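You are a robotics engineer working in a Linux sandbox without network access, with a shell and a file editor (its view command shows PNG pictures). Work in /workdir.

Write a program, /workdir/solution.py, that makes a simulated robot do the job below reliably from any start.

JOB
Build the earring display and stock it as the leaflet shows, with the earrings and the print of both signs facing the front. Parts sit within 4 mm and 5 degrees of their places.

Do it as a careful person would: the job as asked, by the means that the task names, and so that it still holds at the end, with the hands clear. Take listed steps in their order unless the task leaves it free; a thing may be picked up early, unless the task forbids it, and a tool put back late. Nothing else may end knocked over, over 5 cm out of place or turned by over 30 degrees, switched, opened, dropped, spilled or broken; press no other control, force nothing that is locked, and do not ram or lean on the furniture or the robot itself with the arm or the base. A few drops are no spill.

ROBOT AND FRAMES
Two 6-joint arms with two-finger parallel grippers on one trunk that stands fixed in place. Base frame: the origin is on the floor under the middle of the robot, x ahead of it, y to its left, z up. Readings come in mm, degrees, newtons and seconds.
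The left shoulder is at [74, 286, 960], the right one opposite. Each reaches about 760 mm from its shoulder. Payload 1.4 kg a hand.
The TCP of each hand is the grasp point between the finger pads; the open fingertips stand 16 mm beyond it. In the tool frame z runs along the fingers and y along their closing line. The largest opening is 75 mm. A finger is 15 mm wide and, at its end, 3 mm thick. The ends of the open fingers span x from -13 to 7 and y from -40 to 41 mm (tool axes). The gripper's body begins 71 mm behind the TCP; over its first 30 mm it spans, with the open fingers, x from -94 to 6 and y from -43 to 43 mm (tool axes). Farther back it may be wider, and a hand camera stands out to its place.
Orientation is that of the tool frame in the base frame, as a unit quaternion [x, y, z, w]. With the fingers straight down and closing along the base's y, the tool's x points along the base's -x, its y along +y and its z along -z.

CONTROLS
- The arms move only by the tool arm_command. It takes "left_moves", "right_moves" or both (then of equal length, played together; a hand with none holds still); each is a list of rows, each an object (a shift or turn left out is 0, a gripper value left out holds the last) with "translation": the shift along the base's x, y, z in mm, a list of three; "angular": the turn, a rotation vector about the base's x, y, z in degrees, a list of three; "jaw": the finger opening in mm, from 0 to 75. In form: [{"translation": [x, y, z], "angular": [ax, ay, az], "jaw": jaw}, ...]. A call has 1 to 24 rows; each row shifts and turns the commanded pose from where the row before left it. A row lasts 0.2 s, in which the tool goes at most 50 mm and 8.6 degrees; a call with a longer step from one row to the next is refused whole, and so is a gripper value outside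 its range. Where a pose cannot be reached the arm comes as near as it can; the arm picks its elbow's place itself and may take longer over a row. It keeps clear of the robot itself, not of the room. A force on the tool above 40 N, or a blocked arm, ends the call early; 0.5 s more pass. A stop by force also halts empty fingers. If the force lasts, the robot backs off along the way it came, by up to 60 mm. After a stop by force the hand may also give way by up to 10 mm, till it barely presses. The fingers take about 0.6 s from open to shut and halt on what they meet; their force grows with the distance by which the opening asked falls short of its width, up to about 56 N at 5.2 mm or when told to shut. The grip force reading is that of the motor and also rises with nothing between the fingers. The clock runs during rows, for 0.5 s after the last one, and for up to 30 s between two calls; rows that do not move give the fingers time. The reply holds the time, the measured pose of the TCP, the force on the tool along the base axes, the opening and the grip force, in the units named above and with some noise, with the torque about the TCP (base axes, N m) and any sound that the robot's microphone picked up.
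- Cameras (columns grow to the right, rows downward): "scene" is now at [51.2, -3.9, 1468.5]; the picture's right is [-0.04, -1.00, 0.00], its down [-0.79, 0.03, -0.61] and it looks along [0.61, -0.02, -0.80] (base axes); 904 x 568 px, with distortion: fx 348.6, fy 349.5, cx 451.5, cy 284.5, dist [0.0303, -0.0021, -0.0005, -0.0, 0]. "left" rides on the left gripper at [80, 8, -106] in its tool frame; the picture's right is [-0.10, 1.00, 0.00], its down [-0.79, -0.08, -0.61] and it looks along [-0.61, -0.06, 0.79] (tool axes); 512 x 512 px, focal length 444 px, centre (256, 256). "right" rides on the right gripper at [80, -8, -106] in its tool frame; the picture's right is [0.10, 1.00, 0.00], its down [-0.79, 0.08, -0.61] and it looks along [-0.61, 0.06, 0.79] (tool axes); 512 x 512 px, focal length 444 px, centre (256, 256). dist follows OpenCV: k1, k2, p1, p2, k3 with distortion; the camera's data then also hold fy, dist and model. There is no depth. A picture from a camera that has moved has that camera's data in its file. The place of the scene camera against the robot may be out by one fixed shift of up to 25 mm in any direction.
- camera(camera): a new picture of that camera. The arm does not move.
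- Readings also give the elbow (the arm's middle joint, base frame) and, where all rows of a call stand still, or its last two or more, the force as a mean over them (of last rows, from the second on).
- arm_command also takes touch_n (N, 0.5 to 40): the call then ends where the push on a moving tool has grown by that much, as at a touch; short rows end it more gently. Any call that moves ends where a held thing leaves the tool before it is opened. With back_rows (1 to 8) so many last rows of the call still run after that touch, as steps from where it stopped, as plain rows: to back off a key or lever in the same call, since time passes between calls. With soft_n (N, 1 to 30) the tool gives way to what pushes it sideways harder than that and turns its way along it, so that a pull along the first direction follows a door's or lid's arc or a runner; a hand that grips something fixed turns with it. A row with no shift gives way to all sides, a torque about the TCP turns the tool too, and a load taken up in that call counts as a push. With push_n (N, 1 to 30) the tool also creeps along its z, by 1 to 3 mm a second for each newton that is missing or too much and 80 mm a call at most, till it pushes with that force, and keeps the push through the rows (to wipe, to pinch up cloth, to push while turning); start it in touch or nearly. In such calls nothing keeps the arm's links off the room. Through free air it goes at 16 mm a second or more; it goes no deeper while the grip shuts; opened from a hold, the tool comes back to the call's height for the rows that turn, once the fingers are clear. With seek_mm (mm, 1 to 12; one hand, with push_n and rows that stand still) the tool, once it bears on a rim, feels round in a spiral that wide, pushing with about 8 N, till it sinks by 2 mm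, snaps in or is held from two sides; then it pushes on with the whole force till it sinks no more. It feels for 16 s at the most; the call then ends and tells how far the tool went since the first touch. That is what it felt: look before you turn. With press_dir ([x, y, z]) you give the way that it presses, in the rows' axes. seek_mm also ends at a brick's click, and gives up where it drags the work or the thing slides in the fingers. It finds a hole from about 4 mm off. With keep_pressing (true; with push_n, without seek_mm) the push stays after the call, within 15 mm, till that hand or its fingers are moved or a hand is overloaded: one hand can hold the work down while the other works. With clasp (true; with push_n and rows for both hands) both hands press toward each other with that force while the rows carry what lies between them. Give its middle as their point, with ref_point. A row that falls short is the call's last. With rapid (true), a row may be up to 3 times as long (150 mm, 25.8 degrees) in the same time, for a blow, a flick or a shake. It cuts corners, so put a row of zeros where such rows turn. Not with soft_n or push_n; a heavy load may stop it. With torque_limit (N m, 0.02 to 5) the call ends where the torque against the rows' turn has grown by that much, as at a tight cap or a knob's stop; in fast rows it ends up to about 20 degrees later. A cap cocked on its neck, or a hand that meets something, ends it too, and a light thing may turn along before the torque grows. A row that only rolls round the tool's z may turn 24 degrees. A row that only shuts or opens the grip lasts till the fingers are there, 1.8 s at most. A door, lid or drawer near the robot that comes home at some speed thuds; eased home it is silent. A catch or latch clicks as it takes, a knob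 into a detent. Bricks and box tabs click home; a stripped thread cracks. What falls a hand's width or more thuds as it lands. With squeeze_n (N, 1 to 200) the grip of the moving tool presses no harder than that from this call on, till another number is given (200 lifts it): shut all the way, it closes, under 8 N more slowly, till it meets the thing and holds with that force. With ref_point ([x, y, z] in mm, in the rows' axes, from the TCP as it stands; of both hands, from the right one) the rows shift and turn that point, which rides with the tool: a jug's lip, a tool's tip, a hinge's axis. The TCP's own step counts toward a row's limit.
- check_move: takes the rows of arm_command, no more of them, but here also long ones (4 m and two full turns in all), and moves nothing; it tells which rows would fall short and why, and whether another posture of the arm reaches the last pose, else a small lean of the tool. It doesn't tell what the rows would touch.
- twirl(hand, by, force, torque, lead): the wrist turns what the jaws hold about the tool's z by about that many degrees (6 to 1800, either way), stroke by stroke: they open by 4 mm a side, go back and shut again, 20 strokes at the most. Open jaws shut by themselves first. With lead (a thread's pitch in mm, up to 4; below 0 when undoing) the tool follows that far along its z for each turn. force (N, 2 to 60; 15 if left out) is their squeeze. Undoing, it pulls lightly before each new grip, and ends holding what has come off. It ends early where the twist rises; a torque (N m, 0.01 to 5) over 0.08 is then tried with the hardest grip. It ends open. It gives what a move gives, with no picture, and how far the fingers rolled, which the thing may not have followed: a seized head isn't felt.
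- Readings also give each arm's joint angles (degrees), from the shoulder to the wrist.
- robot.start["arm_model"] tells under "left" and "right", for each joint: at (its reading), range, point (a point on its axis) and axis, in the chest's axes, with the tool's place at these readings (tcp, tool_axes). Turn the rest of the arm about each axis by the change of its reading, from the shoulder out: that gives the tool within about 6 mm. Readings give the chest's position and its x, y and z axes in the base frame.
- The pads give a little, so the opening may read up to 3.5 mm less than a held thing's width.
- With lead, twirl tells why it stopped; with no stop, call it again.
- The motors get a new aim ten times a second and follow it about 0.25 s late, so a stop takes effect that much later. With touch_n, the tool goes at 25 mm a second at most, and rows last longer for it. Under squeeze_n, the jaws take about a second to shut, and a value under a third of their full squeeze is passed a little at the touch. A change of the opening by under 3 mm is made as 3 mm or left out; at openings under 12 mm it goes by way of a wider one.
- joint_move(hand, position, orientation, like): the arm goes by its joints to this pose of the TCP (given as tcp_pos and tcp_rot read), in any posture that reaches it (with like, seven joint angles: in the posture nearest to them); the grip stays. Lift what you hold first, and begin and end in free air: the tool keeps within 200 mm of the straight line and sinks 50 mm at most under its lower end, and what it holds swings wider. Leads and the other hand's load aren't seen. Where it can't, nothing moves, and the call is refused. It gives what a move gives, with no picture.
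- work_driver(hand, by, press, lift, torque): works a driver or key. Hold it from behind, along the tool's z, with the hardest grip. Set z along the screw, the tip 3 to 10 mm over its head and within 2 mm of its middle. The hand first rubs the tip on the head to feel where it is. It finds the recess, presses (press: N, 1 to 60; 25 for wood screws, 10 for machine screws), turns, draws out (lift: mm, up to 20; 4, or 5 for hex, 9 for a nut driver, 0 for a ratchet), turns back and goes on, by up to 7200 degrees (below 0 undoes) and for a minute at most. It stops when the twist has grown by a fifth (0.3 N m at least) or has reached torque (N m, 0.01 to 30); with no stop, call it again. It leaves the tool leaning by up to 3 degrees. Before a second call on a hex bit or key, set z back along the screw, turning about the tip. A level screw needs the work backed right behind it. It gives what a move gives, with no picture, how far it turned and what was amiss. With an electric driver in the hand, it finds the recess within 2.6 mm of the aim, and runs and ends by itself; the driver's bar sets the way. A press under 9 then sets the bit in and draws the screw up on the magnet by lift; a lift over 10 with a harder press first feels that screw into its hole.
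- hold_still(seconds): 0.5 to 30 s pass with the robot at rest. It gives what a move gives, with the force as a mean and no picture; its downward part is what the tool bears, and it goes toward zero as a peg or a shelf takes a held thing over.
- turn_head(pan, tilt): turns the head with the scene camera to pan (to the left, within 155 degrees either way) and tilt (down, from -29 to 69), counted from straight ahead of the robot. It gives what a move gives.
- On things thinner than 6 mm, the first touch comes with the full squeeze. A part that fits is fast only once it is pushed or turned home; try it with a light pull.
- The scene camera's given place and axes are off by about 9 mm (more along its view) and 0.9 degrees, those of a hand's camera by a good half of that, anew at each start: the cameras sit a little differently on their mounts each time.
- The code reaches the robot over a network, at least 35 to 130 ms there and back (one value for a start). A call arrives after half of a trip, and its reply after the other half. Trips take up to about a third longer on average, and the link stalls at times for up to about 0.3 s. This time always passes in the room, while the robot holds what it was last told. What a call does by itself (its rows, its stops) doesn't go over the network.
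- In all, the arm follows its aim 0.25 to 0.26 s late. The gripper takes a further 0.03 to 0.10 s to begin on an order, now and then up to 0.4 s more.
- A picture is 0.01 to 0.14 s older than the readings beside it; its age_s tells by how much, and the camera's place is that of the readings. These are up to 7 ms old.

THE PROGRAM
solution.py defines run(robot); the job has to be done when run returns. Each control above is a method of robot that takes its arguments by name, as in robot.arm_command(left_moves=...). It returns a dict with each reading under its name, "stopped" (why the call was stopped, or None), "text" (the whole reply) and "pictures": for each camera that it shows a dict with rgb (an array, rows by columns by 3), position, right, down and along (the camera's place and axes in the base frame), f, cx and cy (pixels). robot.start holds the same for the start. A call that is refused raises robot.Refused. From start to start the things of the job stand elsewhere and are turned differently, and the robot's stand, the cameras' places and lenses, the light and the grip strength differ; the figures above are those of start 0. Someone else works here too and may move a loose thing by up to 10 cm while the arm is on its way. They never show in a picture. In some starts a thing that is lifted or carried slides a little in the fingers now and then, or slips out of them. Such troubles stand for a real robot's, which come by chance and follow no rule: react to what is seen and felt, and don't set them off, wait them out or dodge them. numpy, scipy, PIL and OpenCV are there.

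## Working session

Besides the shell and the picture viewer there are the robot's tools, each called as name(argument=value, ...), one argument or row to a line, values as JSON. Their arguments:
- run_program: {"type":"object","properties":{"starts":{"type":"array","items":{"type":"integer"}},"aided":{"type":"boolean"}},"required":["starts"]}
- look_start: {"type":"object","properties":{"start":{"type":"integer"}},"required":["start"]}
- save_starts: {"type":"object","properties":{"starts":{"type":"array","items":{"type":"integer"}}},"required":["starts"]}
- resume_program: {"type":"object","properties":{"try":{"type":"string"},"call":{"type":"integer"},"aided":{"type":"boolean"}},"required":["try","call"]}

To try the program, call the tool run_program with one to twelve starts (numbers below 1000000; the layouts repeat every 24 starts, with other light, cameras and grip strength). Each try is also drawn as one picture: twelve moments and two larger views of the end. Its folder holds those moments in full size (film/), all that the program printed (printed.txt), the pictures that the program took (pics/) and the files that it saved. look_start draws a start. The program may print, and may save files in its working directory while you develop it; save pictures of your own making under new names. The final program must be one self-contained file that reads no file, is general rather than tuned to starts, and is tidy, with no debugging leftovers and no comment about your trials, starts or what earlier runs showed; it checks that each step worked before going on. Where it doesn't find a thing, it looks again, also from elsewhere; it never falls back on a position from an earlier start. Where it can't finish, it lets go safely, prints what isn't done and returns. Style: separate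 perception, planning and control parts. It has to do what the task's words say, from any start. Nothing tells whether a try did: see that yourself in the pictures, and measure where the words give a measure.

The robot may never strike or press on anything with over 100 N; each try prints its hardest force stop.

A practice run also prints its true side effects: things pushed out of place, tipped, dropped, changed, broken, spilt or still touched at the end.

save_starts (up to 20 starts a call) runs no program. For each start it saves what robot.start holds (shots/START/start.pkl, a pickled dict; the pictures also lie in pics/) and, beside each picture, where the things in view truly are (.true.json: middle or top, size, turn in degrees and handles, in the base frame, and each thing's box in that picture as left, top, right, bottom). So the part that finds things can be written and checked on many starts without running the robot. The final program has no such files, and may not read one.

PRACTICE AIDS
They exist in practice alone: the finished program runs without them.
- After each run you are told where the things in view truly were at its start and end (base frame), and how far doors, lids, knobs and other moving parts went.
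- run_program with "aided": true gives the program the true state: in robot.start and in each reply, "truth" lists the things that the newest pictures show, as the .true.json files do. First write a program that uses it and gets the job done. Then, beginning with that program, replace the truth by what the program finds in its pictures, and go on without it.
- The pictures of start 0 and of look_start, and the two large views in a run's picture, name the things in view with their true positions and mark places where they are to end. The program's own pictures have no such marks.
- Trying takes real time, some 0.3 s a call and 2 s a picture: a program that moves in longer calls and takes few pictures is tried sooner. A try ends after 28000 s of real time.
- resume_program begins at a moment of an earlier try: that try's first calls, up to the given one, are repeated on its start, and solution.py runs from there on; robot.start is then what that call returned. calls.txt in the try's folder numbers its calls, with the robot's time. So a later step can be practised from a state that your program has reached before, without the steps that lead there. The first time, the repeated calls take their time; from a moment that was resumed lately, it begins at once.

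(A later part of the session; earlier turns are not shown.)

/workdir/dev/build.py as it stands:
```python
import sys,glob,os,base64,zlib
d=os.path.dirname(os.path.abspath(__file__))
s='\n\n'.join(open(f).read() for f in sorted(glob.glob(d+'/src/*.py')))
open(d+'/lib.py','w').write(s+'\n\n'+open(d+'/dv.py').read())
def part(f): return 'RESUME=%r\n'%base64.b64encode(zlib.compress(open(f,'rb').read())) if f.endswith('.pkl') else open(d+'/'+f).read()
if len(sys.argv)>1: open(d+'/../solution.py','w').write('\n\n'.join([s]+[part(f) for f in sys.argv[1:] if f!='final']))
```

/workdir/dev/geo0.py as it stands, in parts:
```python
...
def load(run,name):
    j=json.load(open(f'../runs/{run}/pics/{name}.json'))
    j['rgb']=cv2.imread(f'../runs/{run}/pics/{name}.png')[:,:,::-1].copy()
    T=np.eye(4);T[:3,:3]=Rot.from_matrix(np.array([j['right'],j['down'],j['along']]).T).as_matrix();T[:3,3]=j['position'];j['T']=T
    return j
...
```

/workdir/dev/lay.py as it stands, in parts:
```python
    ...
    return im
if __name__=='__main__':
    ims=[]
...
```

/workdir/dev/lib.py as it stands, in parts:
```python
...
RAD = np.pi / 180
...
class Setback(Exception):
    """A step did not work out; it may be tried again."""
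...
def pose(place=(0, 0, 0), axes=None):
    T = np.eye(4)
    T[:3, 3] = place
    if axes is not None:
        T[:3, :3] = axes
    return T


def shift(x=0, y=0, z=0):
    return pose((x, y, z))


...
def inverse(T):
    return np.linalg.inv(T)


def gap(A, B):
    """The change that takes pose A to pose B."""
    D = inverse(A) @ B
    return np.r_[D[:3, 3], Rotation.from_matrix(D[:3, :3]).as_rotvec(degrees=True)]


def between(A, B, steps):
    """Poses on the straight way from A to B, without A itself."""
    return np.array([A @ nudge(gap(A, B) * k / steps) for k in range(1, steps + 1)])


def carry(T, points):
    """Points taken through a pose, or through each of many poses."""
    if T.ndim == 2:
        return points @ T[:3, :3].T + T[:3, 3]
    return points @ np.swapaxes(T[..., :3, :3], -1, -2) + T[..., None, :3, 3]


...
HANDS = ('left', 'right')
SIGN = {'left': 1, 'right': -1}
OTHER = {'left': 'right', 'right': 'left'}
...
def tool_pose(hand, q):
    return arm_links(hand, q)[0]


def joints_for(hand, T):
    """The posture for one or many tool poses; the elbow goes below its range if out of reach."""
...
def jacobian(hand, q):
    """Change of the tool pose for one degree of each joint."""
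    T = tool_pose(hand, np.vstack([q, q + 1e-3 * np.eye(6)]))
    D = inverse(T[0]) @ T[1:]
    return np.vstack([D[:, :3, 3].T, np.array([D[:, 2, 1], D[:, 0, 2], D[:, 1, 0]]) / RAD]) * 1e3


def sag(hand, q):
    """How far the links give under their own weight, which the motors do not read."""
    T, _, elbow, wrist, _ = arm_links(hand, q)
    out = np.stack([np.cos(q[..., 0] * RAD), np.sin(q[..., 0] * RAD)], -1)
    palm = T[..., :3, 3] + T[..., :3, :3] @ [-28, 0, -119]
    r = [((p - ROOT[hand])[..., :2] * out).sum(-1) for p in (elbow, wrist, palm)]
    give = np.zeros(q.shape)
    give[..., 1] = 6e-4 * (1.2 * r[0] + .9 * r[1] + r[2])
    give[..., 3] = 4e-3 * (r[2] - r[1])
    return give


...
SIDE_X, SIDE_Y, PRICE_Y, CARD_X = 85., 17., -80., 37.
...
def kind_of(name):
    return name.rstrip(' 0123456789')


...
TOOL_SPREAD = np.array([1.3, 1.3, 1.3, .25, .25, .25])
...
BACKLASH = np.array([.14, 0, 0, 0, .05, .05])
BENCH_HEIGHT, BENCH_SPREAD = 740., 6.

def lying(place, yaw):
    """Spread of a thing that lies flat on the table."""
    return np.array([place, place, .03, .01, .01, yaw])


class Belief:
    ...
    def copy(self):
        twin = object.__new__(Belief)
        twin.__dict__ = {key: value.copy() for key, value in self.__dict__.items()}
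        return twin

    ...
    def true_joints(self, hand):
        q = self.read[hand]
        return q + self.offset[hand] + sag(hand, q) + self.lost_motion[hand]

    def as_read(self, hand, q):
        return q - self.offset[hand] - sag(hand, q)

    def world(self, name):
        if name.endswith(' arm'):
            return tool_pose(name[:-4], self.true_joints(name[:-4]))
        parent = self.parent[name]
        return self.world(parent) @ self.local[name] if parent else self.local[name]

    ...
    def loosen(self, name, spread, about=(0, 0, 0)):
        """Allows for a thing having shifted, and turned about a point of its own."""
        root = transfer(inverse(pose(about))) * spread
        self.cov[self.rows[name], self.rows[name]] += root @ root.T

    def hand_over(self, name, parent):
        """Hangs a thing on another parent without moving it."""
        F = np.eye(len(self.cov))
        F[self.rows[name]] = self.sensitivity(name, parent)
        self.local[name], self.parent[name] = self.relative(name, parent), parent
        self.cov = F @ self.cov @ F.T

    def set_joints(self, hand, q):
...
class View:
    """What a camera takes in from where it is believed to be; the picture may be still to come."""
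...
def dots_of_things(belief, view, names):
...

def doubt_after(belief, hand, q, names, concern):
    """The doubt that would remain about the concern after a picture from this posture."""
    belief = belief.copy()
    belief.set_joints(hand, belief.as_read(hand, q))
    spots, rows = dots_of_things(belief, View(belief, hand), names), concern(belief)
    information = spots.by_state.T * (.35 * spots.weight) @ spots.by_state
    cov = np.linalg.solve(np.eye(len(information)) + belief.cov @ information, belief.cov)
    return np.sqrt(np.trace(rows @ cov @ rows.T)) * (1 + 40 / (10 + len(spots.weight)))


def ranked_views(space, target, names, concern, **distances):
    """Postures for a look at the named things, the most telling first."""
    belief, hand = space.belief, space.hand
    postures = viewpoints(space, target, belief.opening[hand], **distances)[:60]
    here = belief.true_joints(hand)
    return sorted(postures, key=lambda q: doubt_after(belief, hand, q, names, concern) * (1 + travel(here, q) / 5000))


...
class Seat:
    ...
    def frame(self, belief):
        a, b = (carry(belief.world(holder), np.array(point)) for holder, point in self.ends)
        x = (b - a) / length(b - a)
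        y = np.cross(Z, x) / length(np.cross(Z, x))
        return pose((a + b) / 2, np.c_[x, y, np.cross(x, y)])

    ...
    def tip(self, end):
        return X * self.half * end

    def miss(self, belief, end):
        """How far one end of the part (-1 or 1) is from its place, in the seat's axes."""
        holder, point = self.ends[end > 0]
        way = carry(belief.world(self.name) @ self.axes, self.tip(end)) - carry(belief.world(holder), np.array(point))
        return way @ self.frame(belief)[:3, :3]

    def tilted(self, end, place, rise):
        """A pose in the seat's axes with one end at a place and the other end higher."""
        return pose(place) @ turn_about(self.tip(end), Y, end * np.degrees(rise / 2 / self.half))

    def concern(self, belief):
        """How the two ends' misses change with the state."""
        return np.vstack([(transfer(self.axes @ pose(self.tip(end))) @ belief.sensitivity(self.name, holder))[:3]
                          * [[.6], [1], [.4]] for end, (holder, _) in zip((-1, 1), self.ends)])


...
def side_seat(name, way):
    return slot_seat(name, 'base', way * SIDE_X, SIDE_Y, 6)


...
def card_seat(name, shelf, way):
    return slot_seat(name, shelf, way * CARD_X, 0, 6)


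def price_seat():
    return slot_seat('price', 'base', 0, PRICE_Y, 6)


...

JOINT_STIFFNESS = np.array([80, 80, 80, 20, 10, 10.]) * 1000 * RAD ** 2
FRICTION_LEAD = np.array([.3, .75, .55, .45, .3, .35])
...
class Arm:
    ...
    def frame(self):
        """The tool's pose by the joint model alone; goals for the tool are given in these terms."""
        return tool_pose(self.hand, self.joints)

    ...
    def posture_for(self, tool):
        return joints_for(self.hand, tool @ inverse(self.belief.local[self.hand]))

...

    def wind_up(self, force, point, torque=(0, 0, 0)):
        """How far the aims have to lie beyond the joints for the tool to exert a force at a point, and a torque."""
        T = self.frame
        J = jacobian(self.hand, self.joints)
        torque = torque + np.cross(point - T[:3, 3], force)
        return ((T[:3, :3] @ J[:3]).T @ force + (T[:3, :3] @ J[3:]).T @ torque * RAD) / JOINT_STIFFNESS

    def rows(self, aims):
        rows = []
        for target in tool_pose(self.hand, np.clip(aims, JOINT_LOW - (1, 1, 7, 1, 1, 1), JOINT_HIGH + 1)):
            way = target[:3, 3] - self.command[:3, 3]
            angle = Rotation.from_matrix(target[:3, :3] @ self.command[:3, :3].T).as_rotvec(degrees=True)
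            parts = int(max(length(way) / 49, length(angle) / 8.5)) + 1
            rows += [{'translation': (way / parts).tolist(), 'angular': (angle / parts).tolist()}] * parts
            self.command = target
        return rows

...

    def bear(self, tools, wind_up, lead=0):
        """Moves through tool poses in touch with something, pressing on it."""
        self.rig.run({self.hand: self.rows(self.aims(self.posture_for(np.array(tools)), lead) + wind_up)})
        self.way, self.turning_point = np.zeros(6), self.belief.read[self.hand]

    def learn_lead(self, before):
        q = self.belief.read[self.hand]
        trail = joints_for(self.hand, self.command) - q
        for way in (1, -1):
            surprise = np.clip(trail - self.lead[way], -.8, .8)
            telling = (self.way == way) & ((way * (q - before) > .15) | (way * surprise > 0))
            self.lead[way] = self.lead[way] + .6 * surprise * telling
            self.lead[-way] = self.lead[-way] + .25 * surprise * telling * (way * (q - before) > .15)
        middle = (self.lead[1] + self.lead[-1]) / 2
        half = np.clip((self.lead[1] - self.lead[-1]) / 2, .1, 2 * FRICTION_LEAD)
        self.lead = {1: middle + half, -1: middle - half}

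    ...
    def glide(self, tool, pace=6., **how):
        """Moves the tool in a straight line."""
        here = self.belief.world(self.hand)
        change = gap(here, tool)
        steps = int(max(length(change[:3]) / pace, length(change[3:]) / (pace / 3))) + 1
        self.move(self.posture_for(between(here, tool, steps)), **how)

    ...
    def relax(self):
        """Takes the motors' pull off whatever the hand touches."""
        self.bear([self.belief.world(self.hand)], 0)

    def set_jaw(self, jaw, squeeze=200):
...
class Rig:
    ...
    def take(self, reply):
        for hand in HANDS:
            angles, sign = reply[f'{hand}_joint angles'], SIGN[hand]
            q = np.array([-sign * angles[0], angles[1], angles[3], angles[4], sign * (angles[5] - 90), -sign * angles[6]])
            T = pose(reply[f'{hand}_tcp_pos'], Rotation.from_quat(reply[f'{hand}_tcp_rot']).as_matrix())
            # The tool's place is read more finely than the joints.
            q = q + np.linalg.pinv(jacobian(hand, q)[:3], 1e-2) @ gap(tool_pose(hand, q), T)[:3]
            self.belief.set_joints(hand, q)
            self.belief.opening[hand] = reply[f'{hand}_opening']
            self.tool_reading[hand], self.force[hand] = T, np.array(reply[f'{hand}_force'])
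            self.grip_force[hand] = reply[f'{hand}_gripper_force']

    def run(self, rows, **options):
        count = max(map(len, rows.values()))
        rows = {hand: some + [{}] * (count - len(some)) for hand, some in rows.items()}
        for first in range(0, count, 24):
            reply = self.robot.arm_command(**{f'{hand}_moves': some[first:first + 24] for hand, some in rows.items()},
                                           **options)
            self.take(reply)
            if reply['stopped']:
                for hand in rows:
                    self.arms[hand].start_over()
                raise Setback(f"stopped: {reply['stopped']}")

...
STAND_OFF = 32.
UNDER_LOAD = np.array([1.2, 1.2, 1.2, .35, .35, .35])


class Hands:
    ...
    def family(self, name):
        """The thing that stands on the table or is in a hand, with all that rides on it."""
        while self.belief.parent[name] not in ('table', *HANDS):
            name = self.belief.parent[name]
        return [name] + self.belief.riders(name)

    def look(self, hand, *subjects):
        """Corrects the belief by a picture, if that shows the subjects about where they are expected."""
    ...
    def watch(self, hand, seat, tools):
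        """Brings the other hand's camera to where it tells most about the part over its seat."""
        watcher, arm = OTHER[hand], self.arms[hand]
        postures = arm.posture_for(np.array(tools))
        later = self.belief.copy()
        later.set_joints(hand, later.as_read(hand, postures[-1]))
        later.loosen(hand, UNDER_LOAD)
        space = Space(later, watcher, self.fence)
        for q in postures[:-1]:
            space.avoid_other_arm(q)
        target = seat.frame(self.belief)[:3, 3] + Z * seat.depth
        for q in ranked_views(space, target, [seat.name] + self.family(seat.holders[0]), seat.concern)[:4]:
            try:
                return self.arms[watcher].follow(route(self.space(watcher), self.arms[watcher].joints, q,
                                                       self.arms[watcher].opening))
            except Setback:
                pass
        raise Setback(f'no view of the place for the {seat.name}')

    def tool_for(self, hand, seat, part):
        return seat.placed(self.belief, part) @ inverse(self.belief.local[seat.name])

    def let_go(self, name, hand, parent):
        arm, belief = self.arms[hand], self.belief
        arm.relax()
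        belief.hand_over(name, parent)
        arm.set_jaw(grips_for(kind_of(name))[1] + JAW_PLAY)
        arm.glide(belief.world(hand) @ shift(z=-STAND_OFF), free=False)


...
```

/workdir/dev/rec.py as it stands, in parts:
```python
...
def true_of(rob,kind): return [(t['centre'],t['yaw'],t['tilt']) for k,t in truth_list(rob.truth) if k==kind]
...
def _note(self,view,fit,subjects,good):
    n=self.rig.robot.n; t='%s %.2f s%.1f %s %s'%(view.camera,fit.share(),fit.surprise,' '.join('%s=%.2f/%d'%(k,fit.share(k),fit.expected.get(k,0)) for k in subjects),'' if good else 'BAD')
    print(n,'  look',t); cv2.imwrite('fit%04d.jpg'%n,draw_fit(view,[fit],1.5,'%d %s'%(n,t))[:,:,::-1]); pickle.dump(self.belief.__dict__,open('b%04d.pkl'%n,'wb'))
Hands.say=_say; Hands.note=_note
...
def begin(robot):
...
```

View /tmp/s.png

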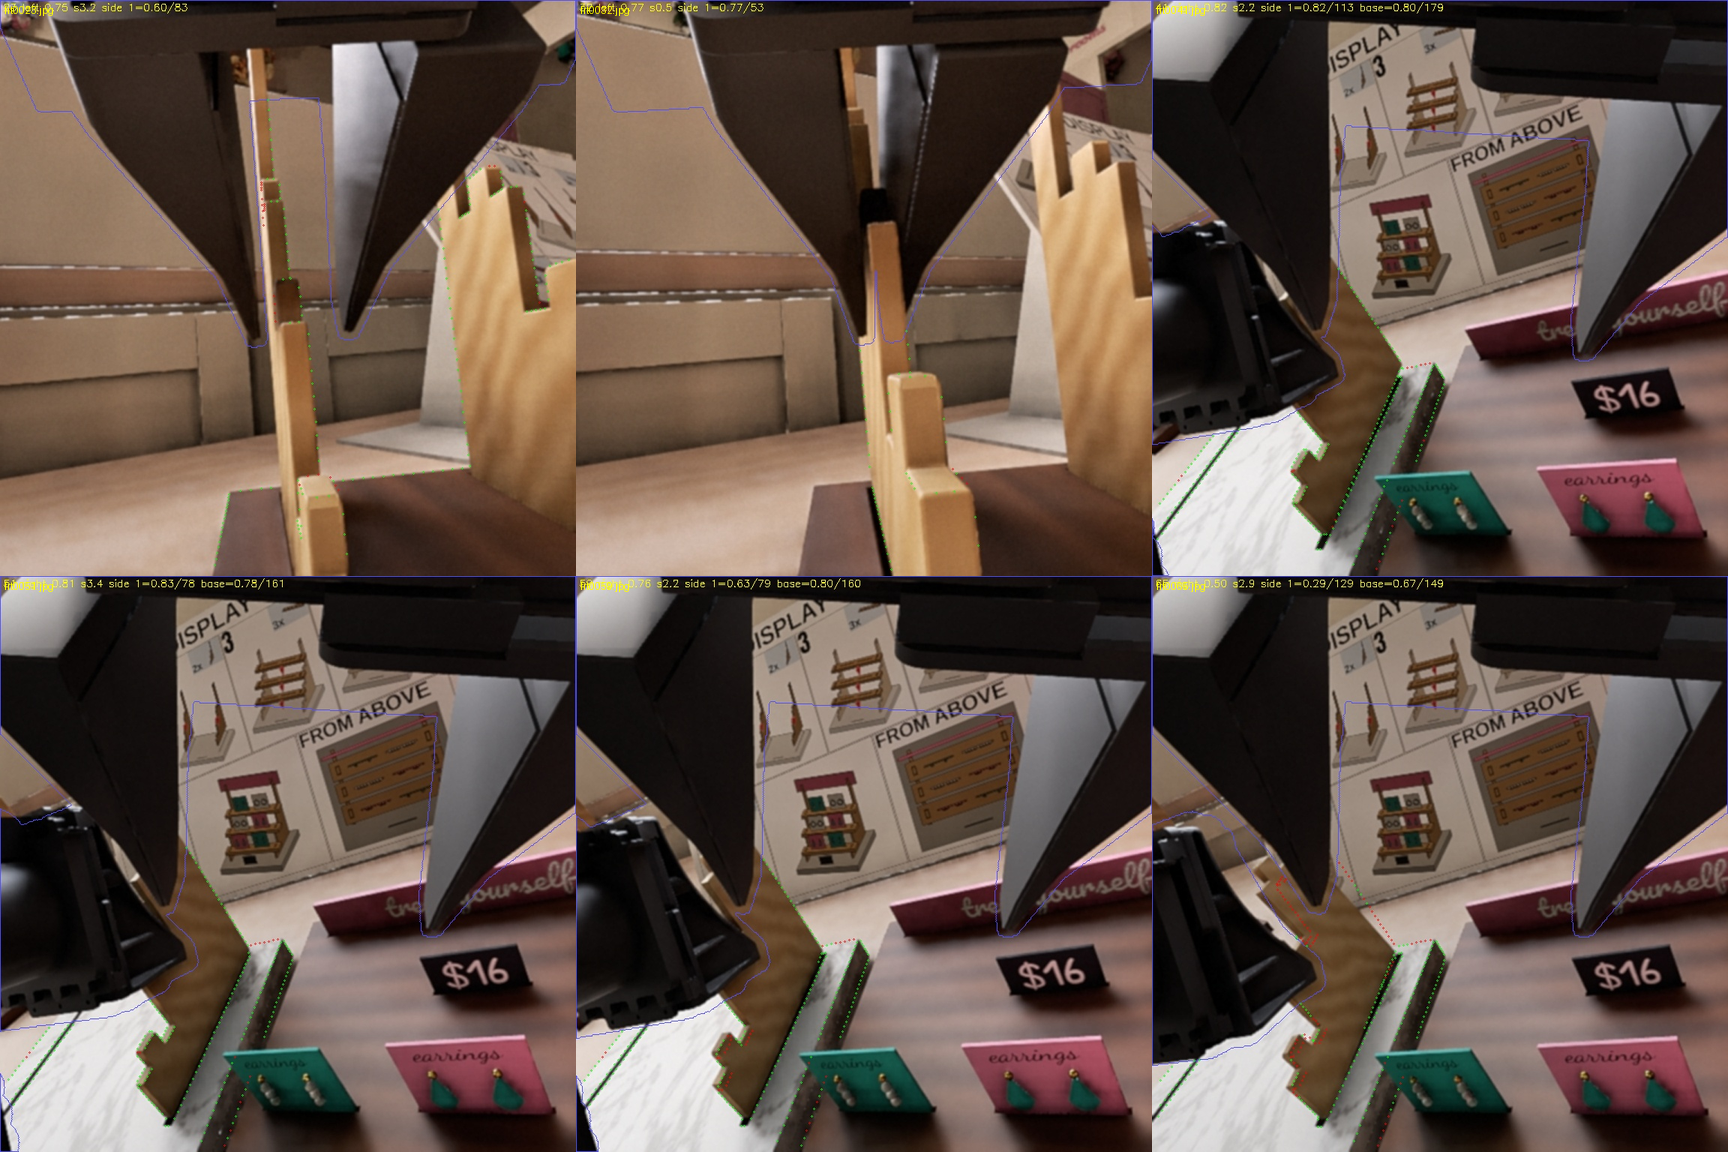

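```bash
cd /workdir/dev; cat > jl.py <<'E'
from lib import *
def replay(folder,start,C=None):
    L=pickle.load(open('../runs/%s/log.pkl'%folder,'rb'))
    if C is None:
        st=pickle.load(open('../shots/%d/start.pkl'%start,'rb')); C={h:pose(st[h+'_tcp_pos'],Rotation.from_quat(st[h+'_tcp_rot']).as_matrix()) for h in HANDS}
    for n,name,kw,r in L:
        if name!='arm_command': continue
        for h in HANDS:
            for row in kw.get(h+'_moves',[]):
                C[h]=pose(C[h][:3,3]+row.get('translation',0),Rotation.from_rotvec(row.get('angular',[0,0,0]),degrees=True).as_matrix()@C[h][:3,:3])
            if h+'_moves' in kw:
                T=pose(r[h+'_tcp_pos'],Rotation.from_quat(r[h+'_tcp_rot']).as_matrix()); yield n,h,len(kw[h+'_moves']),joints_for(h,C[h]),joints_for(h,T),r
if __name__=='__main__':
    a,b=int(sys.argv[3]),int(sys.argv[4]); last={}; C=None
    if len(sys.argv)>5: C={h:v['command'] for h,v in pickle.load(open(sys.argv[5],'rb'))['arms'].items()}
    for n,h,k,c,q,r in replay(sys.argv[1],int(sys.argv[2]),C):
        if a<=n<=b and h in last: print(n,h[0],k,'dcmd',c-last[h][0],'dq',q-last[h][1],'trail',c-q)
        last[h]=c,q
    print(last)
E
python3 jl.py 011_start13 13 21 64
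```

```text
21 l 1 dcmd [0. 0. 0. 0. 0. 0.] dq [ 0.13 -0.14  0.2   0.04  0.04 -0.02] trail [ 0.19 -0.45  0.22  0.25  0.08 -0.16]
22 l 23 dcmd [-57.32  57.05 -11.47 -93.86 -19.11  10.81] dq [-56.94  55.6  -10.53 -93.03 -18.3   10.83] trail [-0.19  1.   -0.72 -0.57 -0.73 -0.18]
24 l 2 dcmd [ 1.17 -1.54  3.3  -2.74  1.58 -0.45] dq [ 0.51 -0.05  2.01 -2.17  0.79 -0.3 ] trail [ 0.47 -0.49  0.58 -1.14  0.05 -0.33]
25 l 1 dcmd [ 0.09  1.47 -0.09  0.18 -0.92  0.94] dq [ 0.39  0.09  0.28 -0.32 -0.78  0.22] trail [ 0.17  0.88  0.21 -0.64 -0.09  0.39]
27 l 5 dcmd [-1.7   4.94 -7.05  1.96  1.74 -1.44] dq [-1.26  4.95 -6.52  1.43  1.34 -0.5 ] trail [-0.27  0.87 -0.32 -0.11  0.31 -0.55]
29 l 1 dcmd [0. 0. 0. 0. 0. 0.] dq [-0.    0.05  0.03 -0.24 -0.02 -0.02] trail [-0.27  0.82 -0.35  0.13  0.33 -0.53]
30 l 1 dcmd [ 0.34 -0.72  0.32 -0.41 -0.13  0.54] dq [ 0.07 -0.16  0.07  0.08  0.09 -0.01] trail [-0.    0.27 -0.1  -0.36  0.12  0.02]
31 l 6 dcmd [-0.   -4.8  -0.95  5.13 -0.02 -0.01] dq [ 0.09 -3.07 -0.6   5.25  0.02  0.08] trail [-0.1  -1.47 -0.45 -0.48  0.08 -0.07]
33 l 24 dcmd [-38.47  14.78 -48.22  52.75  46.16 -31.29] dq [-38.34  12.85 -48.42  53.46  45.28 -31.01] trail [-0.22  0.46 -0.25 -1.19  0.97 -0.35]
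34 l 5 dcmd [-13.7   13.92 -11.39  -7.82  20.18 -16.42] dq [-13.51  13.5  -11.97  -7.58  19.98 -16.41] trail [-0.41  0.87  0.33 -1.43  1.17 -0.35]
35 r 9 dcmd [  1.44  42.89 -15.43 -21.92  36.14 -27.66] dq [  1.2   41.76 -15.6  -20.8   34.65 -26.85] trail [ 0.13  0.78 -0.39 -0.83  0.96 -0.31]
38 l 5 dcmd [-0.67  1.24  3.38 -3.36  0.83 -1.31] dq [-0.75  1.11  3.88 -4.01  1.19 -1.3 ] trail [-0.33  1.   -0.18 -0.78  0.8  -0.36]
39 l 1 dcmd [ 0.91 -1.72 -0.14 -0.14 -1.01  0.89] dq [ 0.39 -0.44  0.36 -0.86 -0.38  0.53] trail [ 0.19 -0.29 -0.68 -0.06  0.17 -0.01]
40 l 1 dcmd [-0.82  0.01  0.41  0.75  0.89 -0.59] dq [-0.38  0.58 -1.13  1.25  0.41 -0.25] trail [-0.24 -0.86  0.86 -0.56  0.64 -0.35]
43 l 1 dcmd [-0.02 -0.42  0.69 -0.41  0.11 -0.1 ] dq [-0.03 -0.05  0.15 -0.13 -0.03  0.11] trail [-0.23 -1.22  1.4  -0.84  0.78 -0.56]
44 l 1 dcmd [ 0.78  0.12 -0.51  0.79 -0.03  0.05] dq [ 0.39 -0.21  0.62 -0.18 -0.08 -0.17] trail [ 0.16 -0.89  0.27  0.13  0.82 -0.34]
45 l 1 dcmd [-0.82 -0.19 -0.61 -0.13  0.03 -0.16] dq [-0.34 -0.35 -0.36  0.97  0.   -0.46] trail [-0.32 -0.73  0.02 -0.98  0.85 -0.03]
46 l 1 dcmd [ 0.83  2.27 -0.48 -0.51 -0.88  0.76] dq [ 0.25  0.38  0.5  -1.07 -0.37  0.3 ] trail [ 0.26  1.16 -0.95 -0.41  0.35  0.43]
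47 l 1 dcmd [ 0.07 -2.16  0.29 -0.33  0.86  0.29] dq [ 0.11 -0.42  0.03  0.71  0.18  0.32] trail [ 0.22 -0.58 -0.69 -1.46  1.03  0.41]
50 l 3 dcmd [-0.4   3.24  1.8   1.88 -1.53 -0.41] dq [-0.29  1.1  -0.74  0.09  0.26 -0.24] trail [ 0.11  1.57  1.85  0.33 -0.77  0.25]
52 l 2 dcmd [-0.06 -0.37  2.07 -1.84  1.32  0.49] dq [-0.14 -0.65  2.28 -2.59  1.24  0.71] trail [ 0.19  1.85  1.64  1.08 -0.68  0.03]
54 l 4 dcmd [-1.29 -3.1   7.46 -5.98  0.76 -1.73] dq [-0.6  -2.86  7.23 -6.51  1.68 -0.37] trail [-0.5   1.61  1.87  1.61 -1.6  -1.34]
56 l 4 dcmd [ 0.71 -0.28  0.41  0.28 -2.38 -0.16] dq [ 0.16 -0.22  0.69 -0.69 -0.21 -0.24] trail [ 0.04  1.55  1.59  2.58 -3.77 -1.25]
58 l 4 dcmd [ 0.24  0.04  2.03 -3.51 -0.47  1.07] dq [ 0.23 -0.65  1.6  -1.57 -0.14  0.35] trail [ 0.05  2.25  2.01  0.63 -4.1  -0.53]
60 l 1 dcmd [-0.22 -2.07 -1.89 -1.3   4.77  0.72] dq [-0.18 -0.27  0.21 -0.24  0.75  0.25] trail [ 0.    0.44 -0.08 -0.43 -0.07 -0.07]
62 l 1 dcmd [-0.   -0.23  0.04  0.02  0.59  0.1 ] dq [ 0.14 -0.18  0.6  -0.39  0.02 -0.  ] trail [-0.14  0.39 -0.64 -0.03  0.49  0.04]
63 l 1 dcmd [0. 0. 0. 0. 0. 0.] dq [-0.09  0.05 -0.18  0.16  0.2   0.01] trail [-0.05  0.34 -0.46 -0.18  0.29  0.03]
64 l 6 dcmd [-2.97 -6.52  7.83  1.11  2.47 -3.2 ] dq [-2.63 -4.88  6.83  1.24  2.19 -2.66] trail [-0.4  -1.29  0.54 -0.31  0.56 -0.51]
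{'left': (array([-60.82,  64.26,  54.01,  12.02,  53.67, -40.  ]), array([-60.43,  65.55,  53.46,  12.33,  53.11, -39.48])), 'right': (array([-21.52,  23.88,  95.64,  53.75,  35.74, -24.79]), array([-21.64,  23.11,  96.03,  54.58,  34.78, -24.49]))}
```

```bash
cd /workdir/dev; python3 - <<'E'
s=open('jl.py').read()
s=s.replace("joints_for(h,T),r","rd(r,h),r").replace("def replay","def rd(r,h):\n    a,g=r[h+'_joint angles'],SIGN[h]; return np.array([-g*a[0],a[1],a[3],a[4],g*(a[5]-90),-g*a[6]])\ndef replay")
s=s.replace("'trail',c-q)","'trail',c-q,r['time'],r[h+'_tcp_pos'])")
open('jl.py','w').write(s)
E
python3 jl.py 011_start13 13 33 50 | head -14; grep -n "" ../runs/011_start13/calls.txt | sed -n 38,50p | cut -c1-250; cat e3.py e4.py e5.py
```

```text
33 l 24 dcmd [-38.47  14.78 -48.22  52.75  46.16 -31.29] dq [-38.4  12.9 -48.6  53.5  45.3 -31. ] trail [-0.19  0.46 -0.18 -1.16  0.87 -0.29] 51.0 [559.6, -86.4, 900.5]
34 l 5 dcmd [-13.7   13.92 -11.39  -7.82  20.18 -16.42] dq [-13.5  13.5 -11.7  -7.8  19.9 -16.3] trail [-0.39  0.88  0.12 -1.19  1.15 -0.41] 52.7 [507.9, -195.8, 870.0]
35 r 9 dcmd [  1.44  42.89 -15.43 -21.92  36.14 -27.66] dq [  1.1  41.8 -15.7 -20.8  34.8 -26.9] trail [ 0.18  0.68 -0.36 -0.85  0.84 -0.29] 55.4 [415.9, -355.3, 911.9]
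38 l 5 dcmd [-0.67  1.24  3.38 -3.36  0.83 -1.31] dq [-0.7  1.1  3.8 -3.9  1.2 -1.4] trail [-0.36  1.02 -0.3  -0.64  0.78 -0.32] 57.2 [501.4, -197.6, 842.3]
39 l 1 dcmd [ 0.91 -1.72 -0.14 -0.14 -1.01  0.89] dq [ 0.4 -0.2 -0.2 -0.5 -0.4  0.6] trail [ 0.14 -0.5  -0.24 -0.28  0.16 -0.03] 58.0 [505.5, -196.9, 846.3]
40 l 1 dcmd [-0.82  0.01  0.41  0.75  0.89 -0.59] dq [-0.4  0.1 -0.2  0.7  0.4 -0.2] trail [-0.27 -0.59  0.36 -0.23  0.65 -0.42] 58.7 [502.1, -198.2, 845.0]
43 l 1 dcmd [-0.02 -0.42  0.69 -0.41  0.11 -0.1 ] dq [ 0.   0.1 -0.1  0.1  0.   0. ] trail [-0.29 -1.11  1.15 -0.75  0.76 -0.53] 59.7 [501.8, -198.4, 844.8]
44 l 1 dcmd [ 0.78  0.12 -0.51  0.79 -0.03  0.05] dq [ 0.3 -0.2  0.7 -0.3  0.  -0.1] trail [ 0.19 -0.78 -0.05  0.34  0.73 -0.37] 60.5 [504.5, -194.8, 843.3]
45 l 1 dcmd [-0.82 -0.19 -0.61 -0.13  0.03 -0.16] dq [-0.3 -0.2 -0.8  1.2  0.  -0.6] trail [-0.32 -0.77  0.13 -0.99  0.76  0.07] 61.3 [501.1, -197.0, 847.4]
46 l 1 dcmd [ 0.83  2.27 -0.48 -0.51 -0.88  0.76] dq [ 0.2  0.3  0.7 -1.2 -0.4  0.4] trail [ 0.31  1.19 -1.04 -0.3   0.28  0.43] 62.2 [503.2, -196.3, 841.9]
47 l 1 dcmd [ 0.07 -2.16  0.29 -0.33  0.86  0.29] dq [ 0.2 -0.2 -0.5  1.1  0.2  0.3] trail [ 0.18 -0.77 -0.25 -1.73  0.94  0.42] 62.9 [503.7, -193.7, 845.0]
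50 l 3 dcmd [-0.4   3.24  1.8   1.88 -1.53 -0.41] dq [-0.3  0.5  0.5 -0.9  0.1  0. ] trail [ 0.08  1.98  1.05  1.05 -0.69  0.01] 64.3 [501.5, -195.4, 837.9]
{'left': (array([-60.82,  64.26,  54.01,  12.02,  53.67, -40.  ]), array([-60.4,  65.6,  53.3,  12.4,  53.1, -39.4])), 'right': (array([-21.52,  23.88,  95.64,  53.75,  35.74, -24.79]), array([-21.7,  23.2,  96. ,  54.6,  34.9, -24.5]))}
38:38 57.2 s arm_command
39:39 58.0 s arm_command
40:40 58.7 s arm_command
41:41 58.8 s camera
42:42 58.9 s camera
43:43 59.7 s arm_command
44:44 60.5 s arm_command
45:45 61.3 s arm_command
46:46 62.2 s arm_command
47:47 62.9 s arm_command
48:48 63.0 s camera
49:49 63.1 s camera
50:50 64.3 s arm_command
def run(robot):
    x=X(robot); rng=np.random.default_rng(int(abs(robot.start['left_tcp_pos'][0])*10))
    jmove(x,'left',np.array([200,480,1000.]),tool(40,10))
    jmove(x,'right',np.array([260,-330,1000.]),tool(0,10))
    r=x.r.turn_head(pan=0,tilt=54); x.note('head',r); x.pic('scene')
    T=x.last['truth']; T=T['things'] if isinstance(T,dict) else T
    get=lambda n:[np.array(t['centre']) for t in T if n in t['name']]
    base=get('base')[0]; sides=get('stepped'); shelves=get('shelf'); cards=get('earring')
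    def clear(p,R):
        for o in ([0,0,16],[80,0,-106],[-94,0,-71],[-44,0,-166],[-44,0,-240]):
            w=p+R@np.array(o,float)
            if w[2]<850 or w[0]>base[0]+60: return False
            if any(np.hypot(*(w-s)[:2])<140 and w[2]<1020 for s in sides): return False
        return True
    for h in ('right','left'):
        first=True
        targets=[base]*8+([cards[0],cards[3]]+[min(shelves,key=lambda s:s[1])]*2 if h=='right' else shelves+[np.mean(sides,0)-[0,0,40]]*2)
        for t in targets:
            for k in range(3000):
                R=tool(rng.uniform(-90,90),rng.uniform(-10,45),rng.uniform(-90,90))
                al=R@camR(h)[:,2]; c=t+rng.normal(0,12,3)-al*rng.uniform(220,380)
                p=c-R@CAMP[h]
                if al[2]>-0.45 or margin(h,p,R)<6 or not clear(p,R): continue
                q0,q1=jik(h,*x.cmd[h]),jik(h,p,R)
                if np.abs(q1-q0).max()>110: continue
                if all(clear(*jfk(h,q0+(q1-q0)*s)) for s in np.linspace(0,1,15)): break
            else:
                print('none',t); continue
            jmove(x,h,p,R); x.pic(h)
            if first and t is not base:
                first=False
                for j in (50,25,8,0):
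                    x.move(h,jaw=j,still=3,quiet=True); x.pic(h,'jaw')
                x.move(h,jaw=75,still=3,quiet=True)
        if h=='right':
            x.move(h,x.cmd[h][0]+[-40,0,60],quiet=True); jmove(x,'right',np.array([230,-420,1000.]),tool(-30,10))
            jmove(x,'left',np.array([280,250,1000.]),tool(0,10))
    x.save()
def run(robot):
    x=X(robot)
    jmove(x,'left',np.array([250,350,1000.]),tool(0,10))
    jmove(x,'right',np.array([330,-130,930.]),tool(0,0))
    tgt=np.array([350,-130,1040.])
    p,R=look('left',tgt,-75,5,400); print(p,margin('left',p,R)); jmove(x,'left',p,R)
    for ro in (0,45,90,-45,-90):
        jmove(x,'right',np.array([374,-130,930.])+44*tool(0,0,ro)[:,0],tool(0,0,ro))
        for j in (75,40,2):
            x.move('right',jaw=j,still=4,quiet=True); x.pic('left')
        x.pic('scene')
    x.save()
def run(robot):
    x=X(robot); h='right'
    jmove(x,'left',np.array([250,400,1000.]),tool(0,10))
    jmove(x,h,np.array([440,-80,900.]),tool(0,0,80)); q0=jik(h,*x.cmd[h]); out=[]
    def go(Q,tag):
        P=[x.cmd[h]]+[jfk(h,q) for q in Q]
        rows=[{'translation':(b[0]-a[0]).tolist(),'angular':Rot.from_matrix(b[1]@a[1].T).as_rotvec(degrees=True).tolist()} for a,b in zip(P,P[1:])]
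        x.cmd[h]=P[-1]; r=x.note(tag,robot.arm_command(right_moves=rows)); out.append((tag,Q[-1]-q0,jik(h,*x.pose(h))-q0,r,x.cmd[h]))
    sg=np.array([1,1,-1,1,1,1.])
    for s in (1,-1):
        go([q0-s*sg*2,q0-s*sg*2],'pre'); go([q0-s*sg,q0,q0],'pre')
        for k in range(20): go([q0+s*sg*.05*(k+1)],'ramp%d'%s)
    rng=np.random.default_rng(0)
    for n in (2,5,12):
        for k in range(6):
            t=q0+rng.normal(0,.3,6); go([t-sg*2,t-sg*2]+[t-sg*2*(1-(i+1)/n) for i in range(n)],'appr%d'%n)
    band=np.array([.35,.87,.72,.57,.12,.5])
    for n,m in ((10,1),(20,1),(10,2)):
        for k in range(6):
            t=q0+rng.normal(0,.3,6); go([t+(-1)**i*band*(1.7-1.1*i/n) for i in range(n) for _ in range(m)]+[t],'dith%d_%d'%(n,m))
    for k in range(3):
        go([q0+sg*(k+1),q0+sg*(k+1)],'creep')
        for i in range(3): go([q0+sg*(k+1)]*3,'creep')
    pickle.dump(out,open('micro.pkl','wb'))
```

```bash
cd /workdir/dev; ls ../runs/*/micro.pkl; cat > m6.py <<'E'
from lib import *
from jl import rd
import glob
for f in glob.glob('../runs/*/micro.pkl')[:1]:
    out=pickle.load(open(f,'rb')); q0=None
    for tag,d,_,r,c in out:
        if tag.startswith(('ramp','creep')):
            q=rd(r,'right'); C=joints_for('right',pose(*c)); p=np.array(r['right_tcp_pos'])
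            if q0 is None: q0=q;p0=p
            print(tag,q-q0,C-q,p-c[0])
E
python3 m6.py
```

```text
../runs/009_start17/micro.pkl
ramp1 [0. 0. 0. 0. 0. 0.] [ 0.15  0.74 -0.62  0.13  0.45  0.15] [-0.56 -3.16  2.31]
ramp1 [ 0.   0.   0.1 -0.1  0.   0. ] [ 0.2   0.79 -0.77  0.28  0.5   0.2 ] [-0.43 -3.32  2.52]
ramp1 [0.  0.  0.  0.  0.3 0.1] [ 0.25  0.84 -0.72  0.23  0.25  0.15] [-0.19 -2.78  2.63]
ramp1 [0.  0.  0.  0.  0.3 0. ] [ 0.3   0.89 -0.77  0.28  0.3   0.3 ] [ 0.15 -3.24  2.83]
ramp1 [ 0.1  0.   0.  -0.1  0.3  0.1] [ 0.25  0.94 -0.82  0.43  0.35  0.25] [ 0.29 -3.4   3.04]
ramp1 [0.2 0.  0.  0.  0.3 0.2] [ 0.2   0.99 -0.87  0.38  0.4   0.2 ] [ 0.03 -2.66  2.95]
ramp1 [0.2 0.  0.  0.  0.3 0.2] [ 0.25  1.04 -0.92  0.43  0.45  0.25] [ 0.27 -3.02  3.06]
ramp1 [ 0.2  0.7 -1.1  0.8  0.3  0.2] [ 0.3   0.39  0.13 -0.32  0.5   0.3 ] [ 1.11 -3.47  3.07]
ramp1 [ 0.3  0.8 -1.1  0.8  0.3  0.2] [ 0.25  0.34  0.08 -0.27  0.55  0.35] [ 1.35 -3.63  2.67]
ramp1 [ 0.2  0.8 -1.1  0.7  0.6  0.2] [ 0.4   0.39  0.03 -0.12  0.3   0.4 ] [ 1.49 -3.19  3.18]
ramp1 [ 0.3  0.8 -1.1  0.8  0.6  0.2] [ 0.35  0.44 -0.02 -0.17  0.35  0.45] [ 1.63 -3.44  3.09]
ramp1 [ 0.4  0.8 -1.2  0.8  0.6  0.3] [ 0.3   0.49  0.03 -0.12  0.4   0.4 ] [ 1.37 -2.8   2.9 ]
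ramp1 [ 0.4  0.8 -1.2  0.8  0.6  0.3] [ 0.35  0.54 -0.02 -0.07  0.45  0.45] [ 1.61 -3.16  3.1 ]
ramp1 [ 0.5  0.8 -1.2  0.7  0.6  0.4] [ 0.3   0.59 -0.07  0.08  0.5   0.4 ] [ 1.76 -3.41  3.21]
ramp1 [ 0.6  0.8 -1.2  0.7  0.6  0.5] [ 0.25  0.64 -0.12  0.13  0.55  0.35] [ 1.5  -2.87  3.42]
ramp1 [ 0.6  1.2 -1.5  1.1  1.1  0.6] [ 0.3   0.29  0.13 -0.22  0.1   0.3 ] [ 0.85 -2.22  2.33]
ramp1 [ 0.7  1.2 -1.5  1.   1.1  0.6] [ 0.25  0.34  0.08 -0.07  0.15  0.35] [ 1.09 -2.38  2.53]
ramp1 [ 0.8  1.2 -1.5  1.   1.1  0.7] [ 0.2   0.39  0.03 -0.02  0.2   0.3 ] [ 1.14 -2.13  2.64]
ramp1 [ 0.8  1.2 -1.5  1.   1.1  0.7] [ 0.25  0.44 -0.02  0.03  0.25  0.35] [ 1.28 -2.59  2.75]
ramp1 [ 0.8  1.2 -1.5  1.   1.1  0.7] [ 0.3   0.49 -0.07  0.08  0.3   0.4 ] [ 1.43 -2.54  2.86]
ramp-1 [ 0.3  2.  -1.2  0.5  0.9  0.3] [-0.25 -1.36  0.68 -0.47 -0.55 -0.25] [-1.74  3.26 -6.41]
ramp-1 [ 0.3  2.  -1.2  0.4  0.9  0.2] [-0.3  -1.41  0.73 -0.42 -0.6  -0.2 ] [-1.57  3.22 -6.62]
ramp-1 [ 0.3  1.6 -1.   0.2  0.5  0.2] [-0.35 -1.06  0.58 -0.27 -0.25 -0.25] [-0.81  3.28 -4.63]
ramp-1 [ 0.3  1.6 -0.9  0.1  0.5  0.2] [-0.4  -1.11  0.53 -0.22 -0.3  -0.3 ] [-1.14  3.74 -5.23]
ramp-1 [ 0.2  1.6 -1.   0.2  0.5  0.1] [-0.35 -1.16  0.68 -0.37 -0.35 -0.25] [-1.17  3.71 -5.34]
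ramp-1 [ 0.2  1.6 -0.9  0.1  0.5  0.1] [-0.4  -1.21  0.63 -0.32 -0.4  -0.3 ] [-1.41  4.17 -5.45]
ramp-1 [ 0.2  1.6 -1.   0.2  0.5  0.1] [-0.45 -1.26  0.78 -0.47 -0.45 -0.35] [-1.34  4.13 -5.16]
ramp-1 [ 0.   1.5 -0.9  0.1  0.5 -0.1] [-0.3  -1.21  0.73 -0.42 -0.5  -0.2 ] [-0.97  3.29 -5.57]
ramp-1 [ 0.   1.6 -0.9  0.1  0.4 -0.1] [-0.35 -1.36  0.78 -0.47 -0.45 -0.25] [-1.1   3.56 -5.78]
ramp-1 [-0.1  1.6 -1.   0.1  0.4 -0.2] [-0.3  -1.41  0.93 -0.52 -0.5  -0.2 ] [-1.33  3.32 -5.89]
ramp-1 [-0.2  1.6 -1.   0.1  0.4 -0.3] [-0.25 -1.46  0.98 -0.57 -0.55 -0.15] [-1.26  3.39 -5.7 ]
ramp-1 [-0.2  1.  -0.3 -0.4  0.1 -0.3] [-0.3  -0.91  0.33 -0.12 -0.3  -0.2 ] [-0.79  2.95 -4.91]
ramp-1 [-0.2  1.  -0.3 -0.4  0.1 -0.3] [-0.35 -0.96  0.38 -0.17 -0.35 -0.25] [-1.02  3.51 -4.92]
ramp-1 [-0.3  1.  -0.3 -0.4  0.1 -0.4] [-0.3  -1.01  0.43 -0.22 -0.4  -0.2 ] [-1.05  3.48 -4.93]
ramp-1 [-0.4  0.8 -0.1 -0.7  0.  -0.4] [-0.25 -0.86  0.28  0.03 -0.35 -0.25] [-0.98  3.04 -5.13]
ramp-1 [-0.4  0.9 -0.1 -0.7  0.  -0.4] [-0.3  -1.01  0.33 -0.02 -0.4  -0.3 ] [-1.3   3.51 -5.34]
ramp-1 [-0.4  0.9 -0.1 -0.7  0.  -0.4] [-0.35 -1.06  0.38 -0.07 -0.45 -0.35] [-1.53  3.88 -5.45]
ramp-1 [-0.5  0.8 -0.1 -0.7  0.  -0.6] [-0.3  -1.01  0.43 -0.12 -0.5  -0.2 ] [-1.06  3.34 -5.56]
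ramp-1 [-0.6  0.9 -0.1 -0.7  0.  -0.6] [-0.25 -1.16  0.48 -0.17 -0.55 -0.25] [-1.18  3.61 -5.67]
ramp-1 [-0.7  0.7  0.1 -0.8 -0.1 -0.6] [-0.2  -1.01  0.33 -0.12 -0.5  -0.3 ] [-1.21  2.88 -5.38]
creep [ 0.9  2.  -0.7  0.2  0.7  0.9] [ 0.2  -0.31 -0.87  0.88  0.7   0.2 ] [ 0.93 -3.74 -6.54]
creep [ 0.9  2.  -0.7  0.2  0.7  0.9] [ 0.2  -0.31 -0.87  0.88  0.7   0.2 ] [ 1.03 -3.64 -6.44]
creep [ 0.9  2.  -0.7  0.2  0.7  0.9] [ 0.2  -0.31 -0.87  0.88  0.7   0.2 ] [ 1.03 -3.54 -6.44]
creep [ 0.9  2.  -0.7  0.2  0.7  0.9] [ 0.2  -0.31 -0.87  0.88  0.7   0.2 ] [ 1.03 -3.54 -6.34]
creep [ 1.7  2.4 -1.9  1.2  1.9  1.7] [ 0.4   0.29 -0.67  0.88  0.5   0.4 ] [ 2.67 -3.85 -1.41]
creep [ 1.7  2.4 -1.9  1.2  1.9  1.7] [ 0.4   0.29 -0.67  0.88  0.5   0.4 ] [ 2.77 -3.75 -1.41]
creep [ 1.7  2.4 -1.9  1.2  1.9  1.7] [ 0.4   0.29 -0.67  0.88  0.5   0.4 ] [ 2.77 -3.65 -1.41]
creep [ 1.7  2.4 -1.9  1.2  1.9  1.7] [ 0.4   0.29 -0.67  0.88  0.5   0.4 ] [ 2.77 -3.55 -1.31]
creep [ 2.8  3.6 -3.1  2.4  3.   2.7] [ 0.3   0.09 -0.47  0.68  0.4   0.4 ] [ 2.03 -2.91 -1.71]
creep [ 2.8  3.6 -3.1  2.4  3.   2.7] [ 0.3   0.09 -0.47  0.68  0.4   0.4 ] [ 2.03 -2.91 -1.71]
creep [ 2.8  3.6 -3.1  2.4  3.   2.7] [ 0.3   0.09 -0.47  0.68  0.4   0.4 ] [ 2.13 -2.81 -1.71]
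creep [ 2.8  3.6 -3.1  2.4  3.   2.7] [ 0.3   0.09 -0.47  0.68  0.4   0.4 ] [ 2.13 -2.71 -1.61]
```

```bash
cd /workdir/dev; python3 - <<'E'
p='src/c_belief.py'; s=open(p).read()
s=s.replace('''    def hand_over(self''','''    def strain(self, hand, point):
        """Allows for the arm having bent under a change of the force at a point."""
        q = self.true_joints(hand)
        root = jacobian(hand, q) @ np.c_[FLEX[:, None] * leverage(hand, q, point)[:, :3] * FORCE_SPREAD, np.diag(PLAY)]
        self.cov[self.rows[hand], self.rows[hand]] += root @ root.T
        self.loosen(hand, .3 * TOOL_SPREAD)

    def hand_over(self''')
s=s.replace('''BENCH_HEIGHT,''','''PLAY = np.array([.1, .08, .08, .2, .2, .25])
FLEX = np.array([.06, .06, .08, .5, .5, .5]) / 1000
FORCE_SPREAD = np.array([1.2, 1.2, 2.5])
BENCH_HEIGHT,''',1)
open(p,'w').write(s)
p='src/b_models.py'; s=open(p).read()
s=s.replace('''def sag(''','''def leverage(hand, q, point):
    """The joint torques, in N mm, for a force at a point and a torque."""
    T, J = tool_pose(hand, q), jacobian(hand, q)
    turning = (T[:3, :3] @ J[3:]).T
    return np.c_[(T[:3, :3] @ J[:3]).T / RAD + np.cross(turning, point - T[:3, 3]), turning]


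def sag(''')
open(p,'w').write(s)
p='src/g_control.py'; s=open(p).read()
s=s.replace('* 1000 * RAD ** 2','* 1000 * RAD')
a=s.index('    def wind_up('); b=s.index('    def rows(')
s=s[:a]+'''    def wind_up(self, forces, point):
        """How far the aims have to lie beyond the joints for the tool to exert forces at a point."""
        return np.array(forces) @ leverage(self.hand, self.joints, point)[:, :3].T / JOINT_STIFFNESS

'''+s[b:]
a=s.index('    def bear('); b=s.index('    def learn_lead(')
s=s[:a]+'''    def bear(self, tools, forces, point):
        """Moves through tool poses in touch with something, exerting forces at a point."""
        aims = self.aims(self.posture_for(np.array(tools)), 1) + self.wind_up(forces, point)
        self.rig.run({self.hand: self.rows(aims)})
        self.belief.strain(self.hand, point)

'''+s[b:]
s=s.replace('''        self.bear([self.belief.world(self.hand)], 0)
''','''        self.rig.run({self.hand: self.rows(self.aims([self.joints], 0))})
        self.way, self.turning_point = np.zeros(6), self.belief.read[self.hand]
''')
open(p,'w').write(s)
p='src/f_planning.py'; s=open(p).read()
a=s.index('def doubt_after('); b=s.index('def ranked_views(')
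s=s[:a]+'''def foresee(belief, hand, q, names):
    """The belief as sure as it would be after a picture from this posture, and how many dots that would show."""
    belief = belief.copy()
    belief.set_joints(hand, belief.as_read(hand, q))
    spots = dots_of_things(belief, View(belief, hand), names)
    information = spots.by_state.T * (.35 * spots.weight) @ spots.by_state
    belief.cov = np.linalg.solve(np.eye(len(information)) + belief.cov @ information, belief.cov)
    return belief, len(spots.weight)


def doubt_after(belief, hand, q, names, concern):
    belief, count = foresee(belief, hand, q, names)
    rows = concern(belief)
    return np.sqrt(np.trace(rows @ belief.cov @ rows.T)) * (1 + 40 / (10 + count))


'''+s[b:]
open(p,'w').write(s)
p='src/f_seats.py'; s=open(p).read()
s=s.replace("way * SIDE_X, SIDE_Y, 6)","way * SIDE_X, SIDE_Y, 18)").replace("way * CARD_X, 0, 6)","way * CARD_X, 0, 11)").replace("0, PRICE_Y, 6)","0, PRICE_Y, 11)").replace("[[.6], [1], [.4]]","[[.6], [1], [.7]]")
open(p,'w').write(s)
p='src/h_skills.py'; s=open(p).read()
s=s.replace('''        later.set_joints(hand, later.as_read(hand, postures[-1]))
        later.loosen(hand, UNDER_LOAD)
''','''        names = [seat.name] + self.family(seat.holders[0])
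        later.set_joints(hand, later.as_read(hand, postures[-1]))
        later.strain(hand, later.world(seat.name)[:3, 3])
        later = foresee(later, hand, postures[-1], names)[0]
''').replace("[seat.name] + self.family(seat.holders[0]), seat.concern","names, seat.concern")
s=s.replace('''    def let_go(''','''    def inspect(self, hand, seat):
        """Looks at the part and its seat with both hands' cameras."""
        for name in self.family(seat.holders[0]):
            self.belief.loosen(name, SHIFTINESS[kind_of(name)])
        self.belief.loosen(seat.name, np.full(6, .08), inverse(self.belief.local[seat.name])[:3, 3])
        seen = [self.look(camera, seat.name, *seat.holders) for camera in (hand, OTHER[hand])]
        self.say('    at', seat.miss(self.belief, -1), seat.miss(self.belief, 1), gap(np.eye(4), seat.part(self.belief))[3:])
        if not any(seen):
            raise Setback(f'the {seat.name} is not seen over its place')

    def steer(self, hand, seat, end, stages):
        """Takes the part through stages of (rows, pose, force at one end), all in the seat's axes."""
        belief = self.belief
        part, force, parts, forces = seat.part(belief), self.force_now, [], []
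        for rows, next_part, next_force in stages:
            parts += list(between(part, next_part, rows))
            forces += list(np.linspace(force, next_force, rows + 1)[1:])
            part, force = next_part, next_force
        self.force_now = force
        point = carry(belief.world(seat.name) @ seat.axes, seat.tip(end))
        self.arms[hand].bear([self.tool_for(hand, seat, part) for part in parts], forces @ seat.frame(belief)[:3, :3].T, point)

    def let_go(''')
s=s.replace('''UNDER_LOAD = np.array([1.2, 1.2, 1.2, .35, .35, .35])
''','''SHIFTINESS = {'base': lying(.15, .05), 'side': [.15, .3, .05, .05, .7, .1], 'shelf': [1.2, .4, .1, .2, .05, .15],
              'card': [.2, .1, .05, .7, .05, .1], 'price': [.1, .1, .05, .3, .05, .1], 'header': [2, .3, .1, .5, .05, .1]}
''')
open(p,'w').write(s)
E
cat > e7.py <<'E'
def go(robot):
    H,ex=begin(robot); B=H.belief
    seat=side_seat('side 1',1); end=-1; D=seat.depth; at=lambda x,y,z,r=1: seat.tilted(end,(x,y,z),seat.rise*r)
    low=at(10,0,D+6); high=shift(z=20)@low
    h=ex['h']; a=H.arms[h]; H.force_now=np.zeros(3)
    a.glide(H.tool_for(h,seat,high)); H.watch(h,seat,[H.tool_for(h,seat,p) for p in (high,np.eye(4),at(10,0,D))])
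    for off,F in ((2,2.5),(-2,2.5),(0,2)):
        print('---',off,F); H.force_now=np.zeros(3)
        a.glide(H.tool_for(h,seat,high),free=False); H.inspect(h,seat)
        a.glide(H.tool_for(h,seat,at(10,off,D+6)),4); H.inspect(h,seat)
        H.steer(h,seat,end,[(3,at(10,off,D),0*Z),(3,at(10,off,D-1),-F*Z)]); print('landed'); H.inspect(h,seat)
        for k in range(4):
            m=seat.miss(B,end)
            if m[2]<D-2.5: break
            d=-np.sign(m[1]); A=2+k
            H.steer(h,seat,end,[(6,at(10,d*1,D-1),-F*Z+d*A*Y),(3,at(10,0,D-1),-F*Z)]); print('swept',d*A); H.inspect(h,seat)
        else: continue
        H.steer(h,seat,end,[(3,at(10,0,5),-1*Z+Y),(3,at(8,0,2),-1*Z-Y),(2,at(6,0,2),-1*Z)]); print('sunk'); H.inspect(h,seat)
        H.steer(h,seat,end,[(4,at(-1,0,3),-2*X),(3,at(-1,0,2,.5),-2*X-Z+.7*Y),(3,at(-1,0,1,.2),-1.5*X-Z-.7*Y),(2,at(0,0,0,0),-2*Z)]); print('level'); H.inspect(h,seat)
        if off==0: break
        H.steer(h,seat,0,[(2,np.eye(4),0*Z),(5,shift(z=D+8),0*Z)])
    a.relax(); B.strain(h,B.world(seat.name)[:3,3]); H.inspect(h,seat)
    H.let_go(seat.name,h,'base'); B.loosen(seat.name,[.4,.8,2,.5,2,.2]); H.look(h,seat.name); H.look(OTHER[h],seat.name); print(gap(np.eye(4),seat.part(B)),true_of(robot,'side'),true_of(robot,'base'))
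E
sed -i "s/    print(n,'  look',t); cv2/    (not good) and print(n,'  look',t); cv2/" rec.py
python3 build.py dv.py rec.py ../runs/011_start13/ck0035.pkl e7.py; python3 -c "
import lib"
```

```text
(no output)
```

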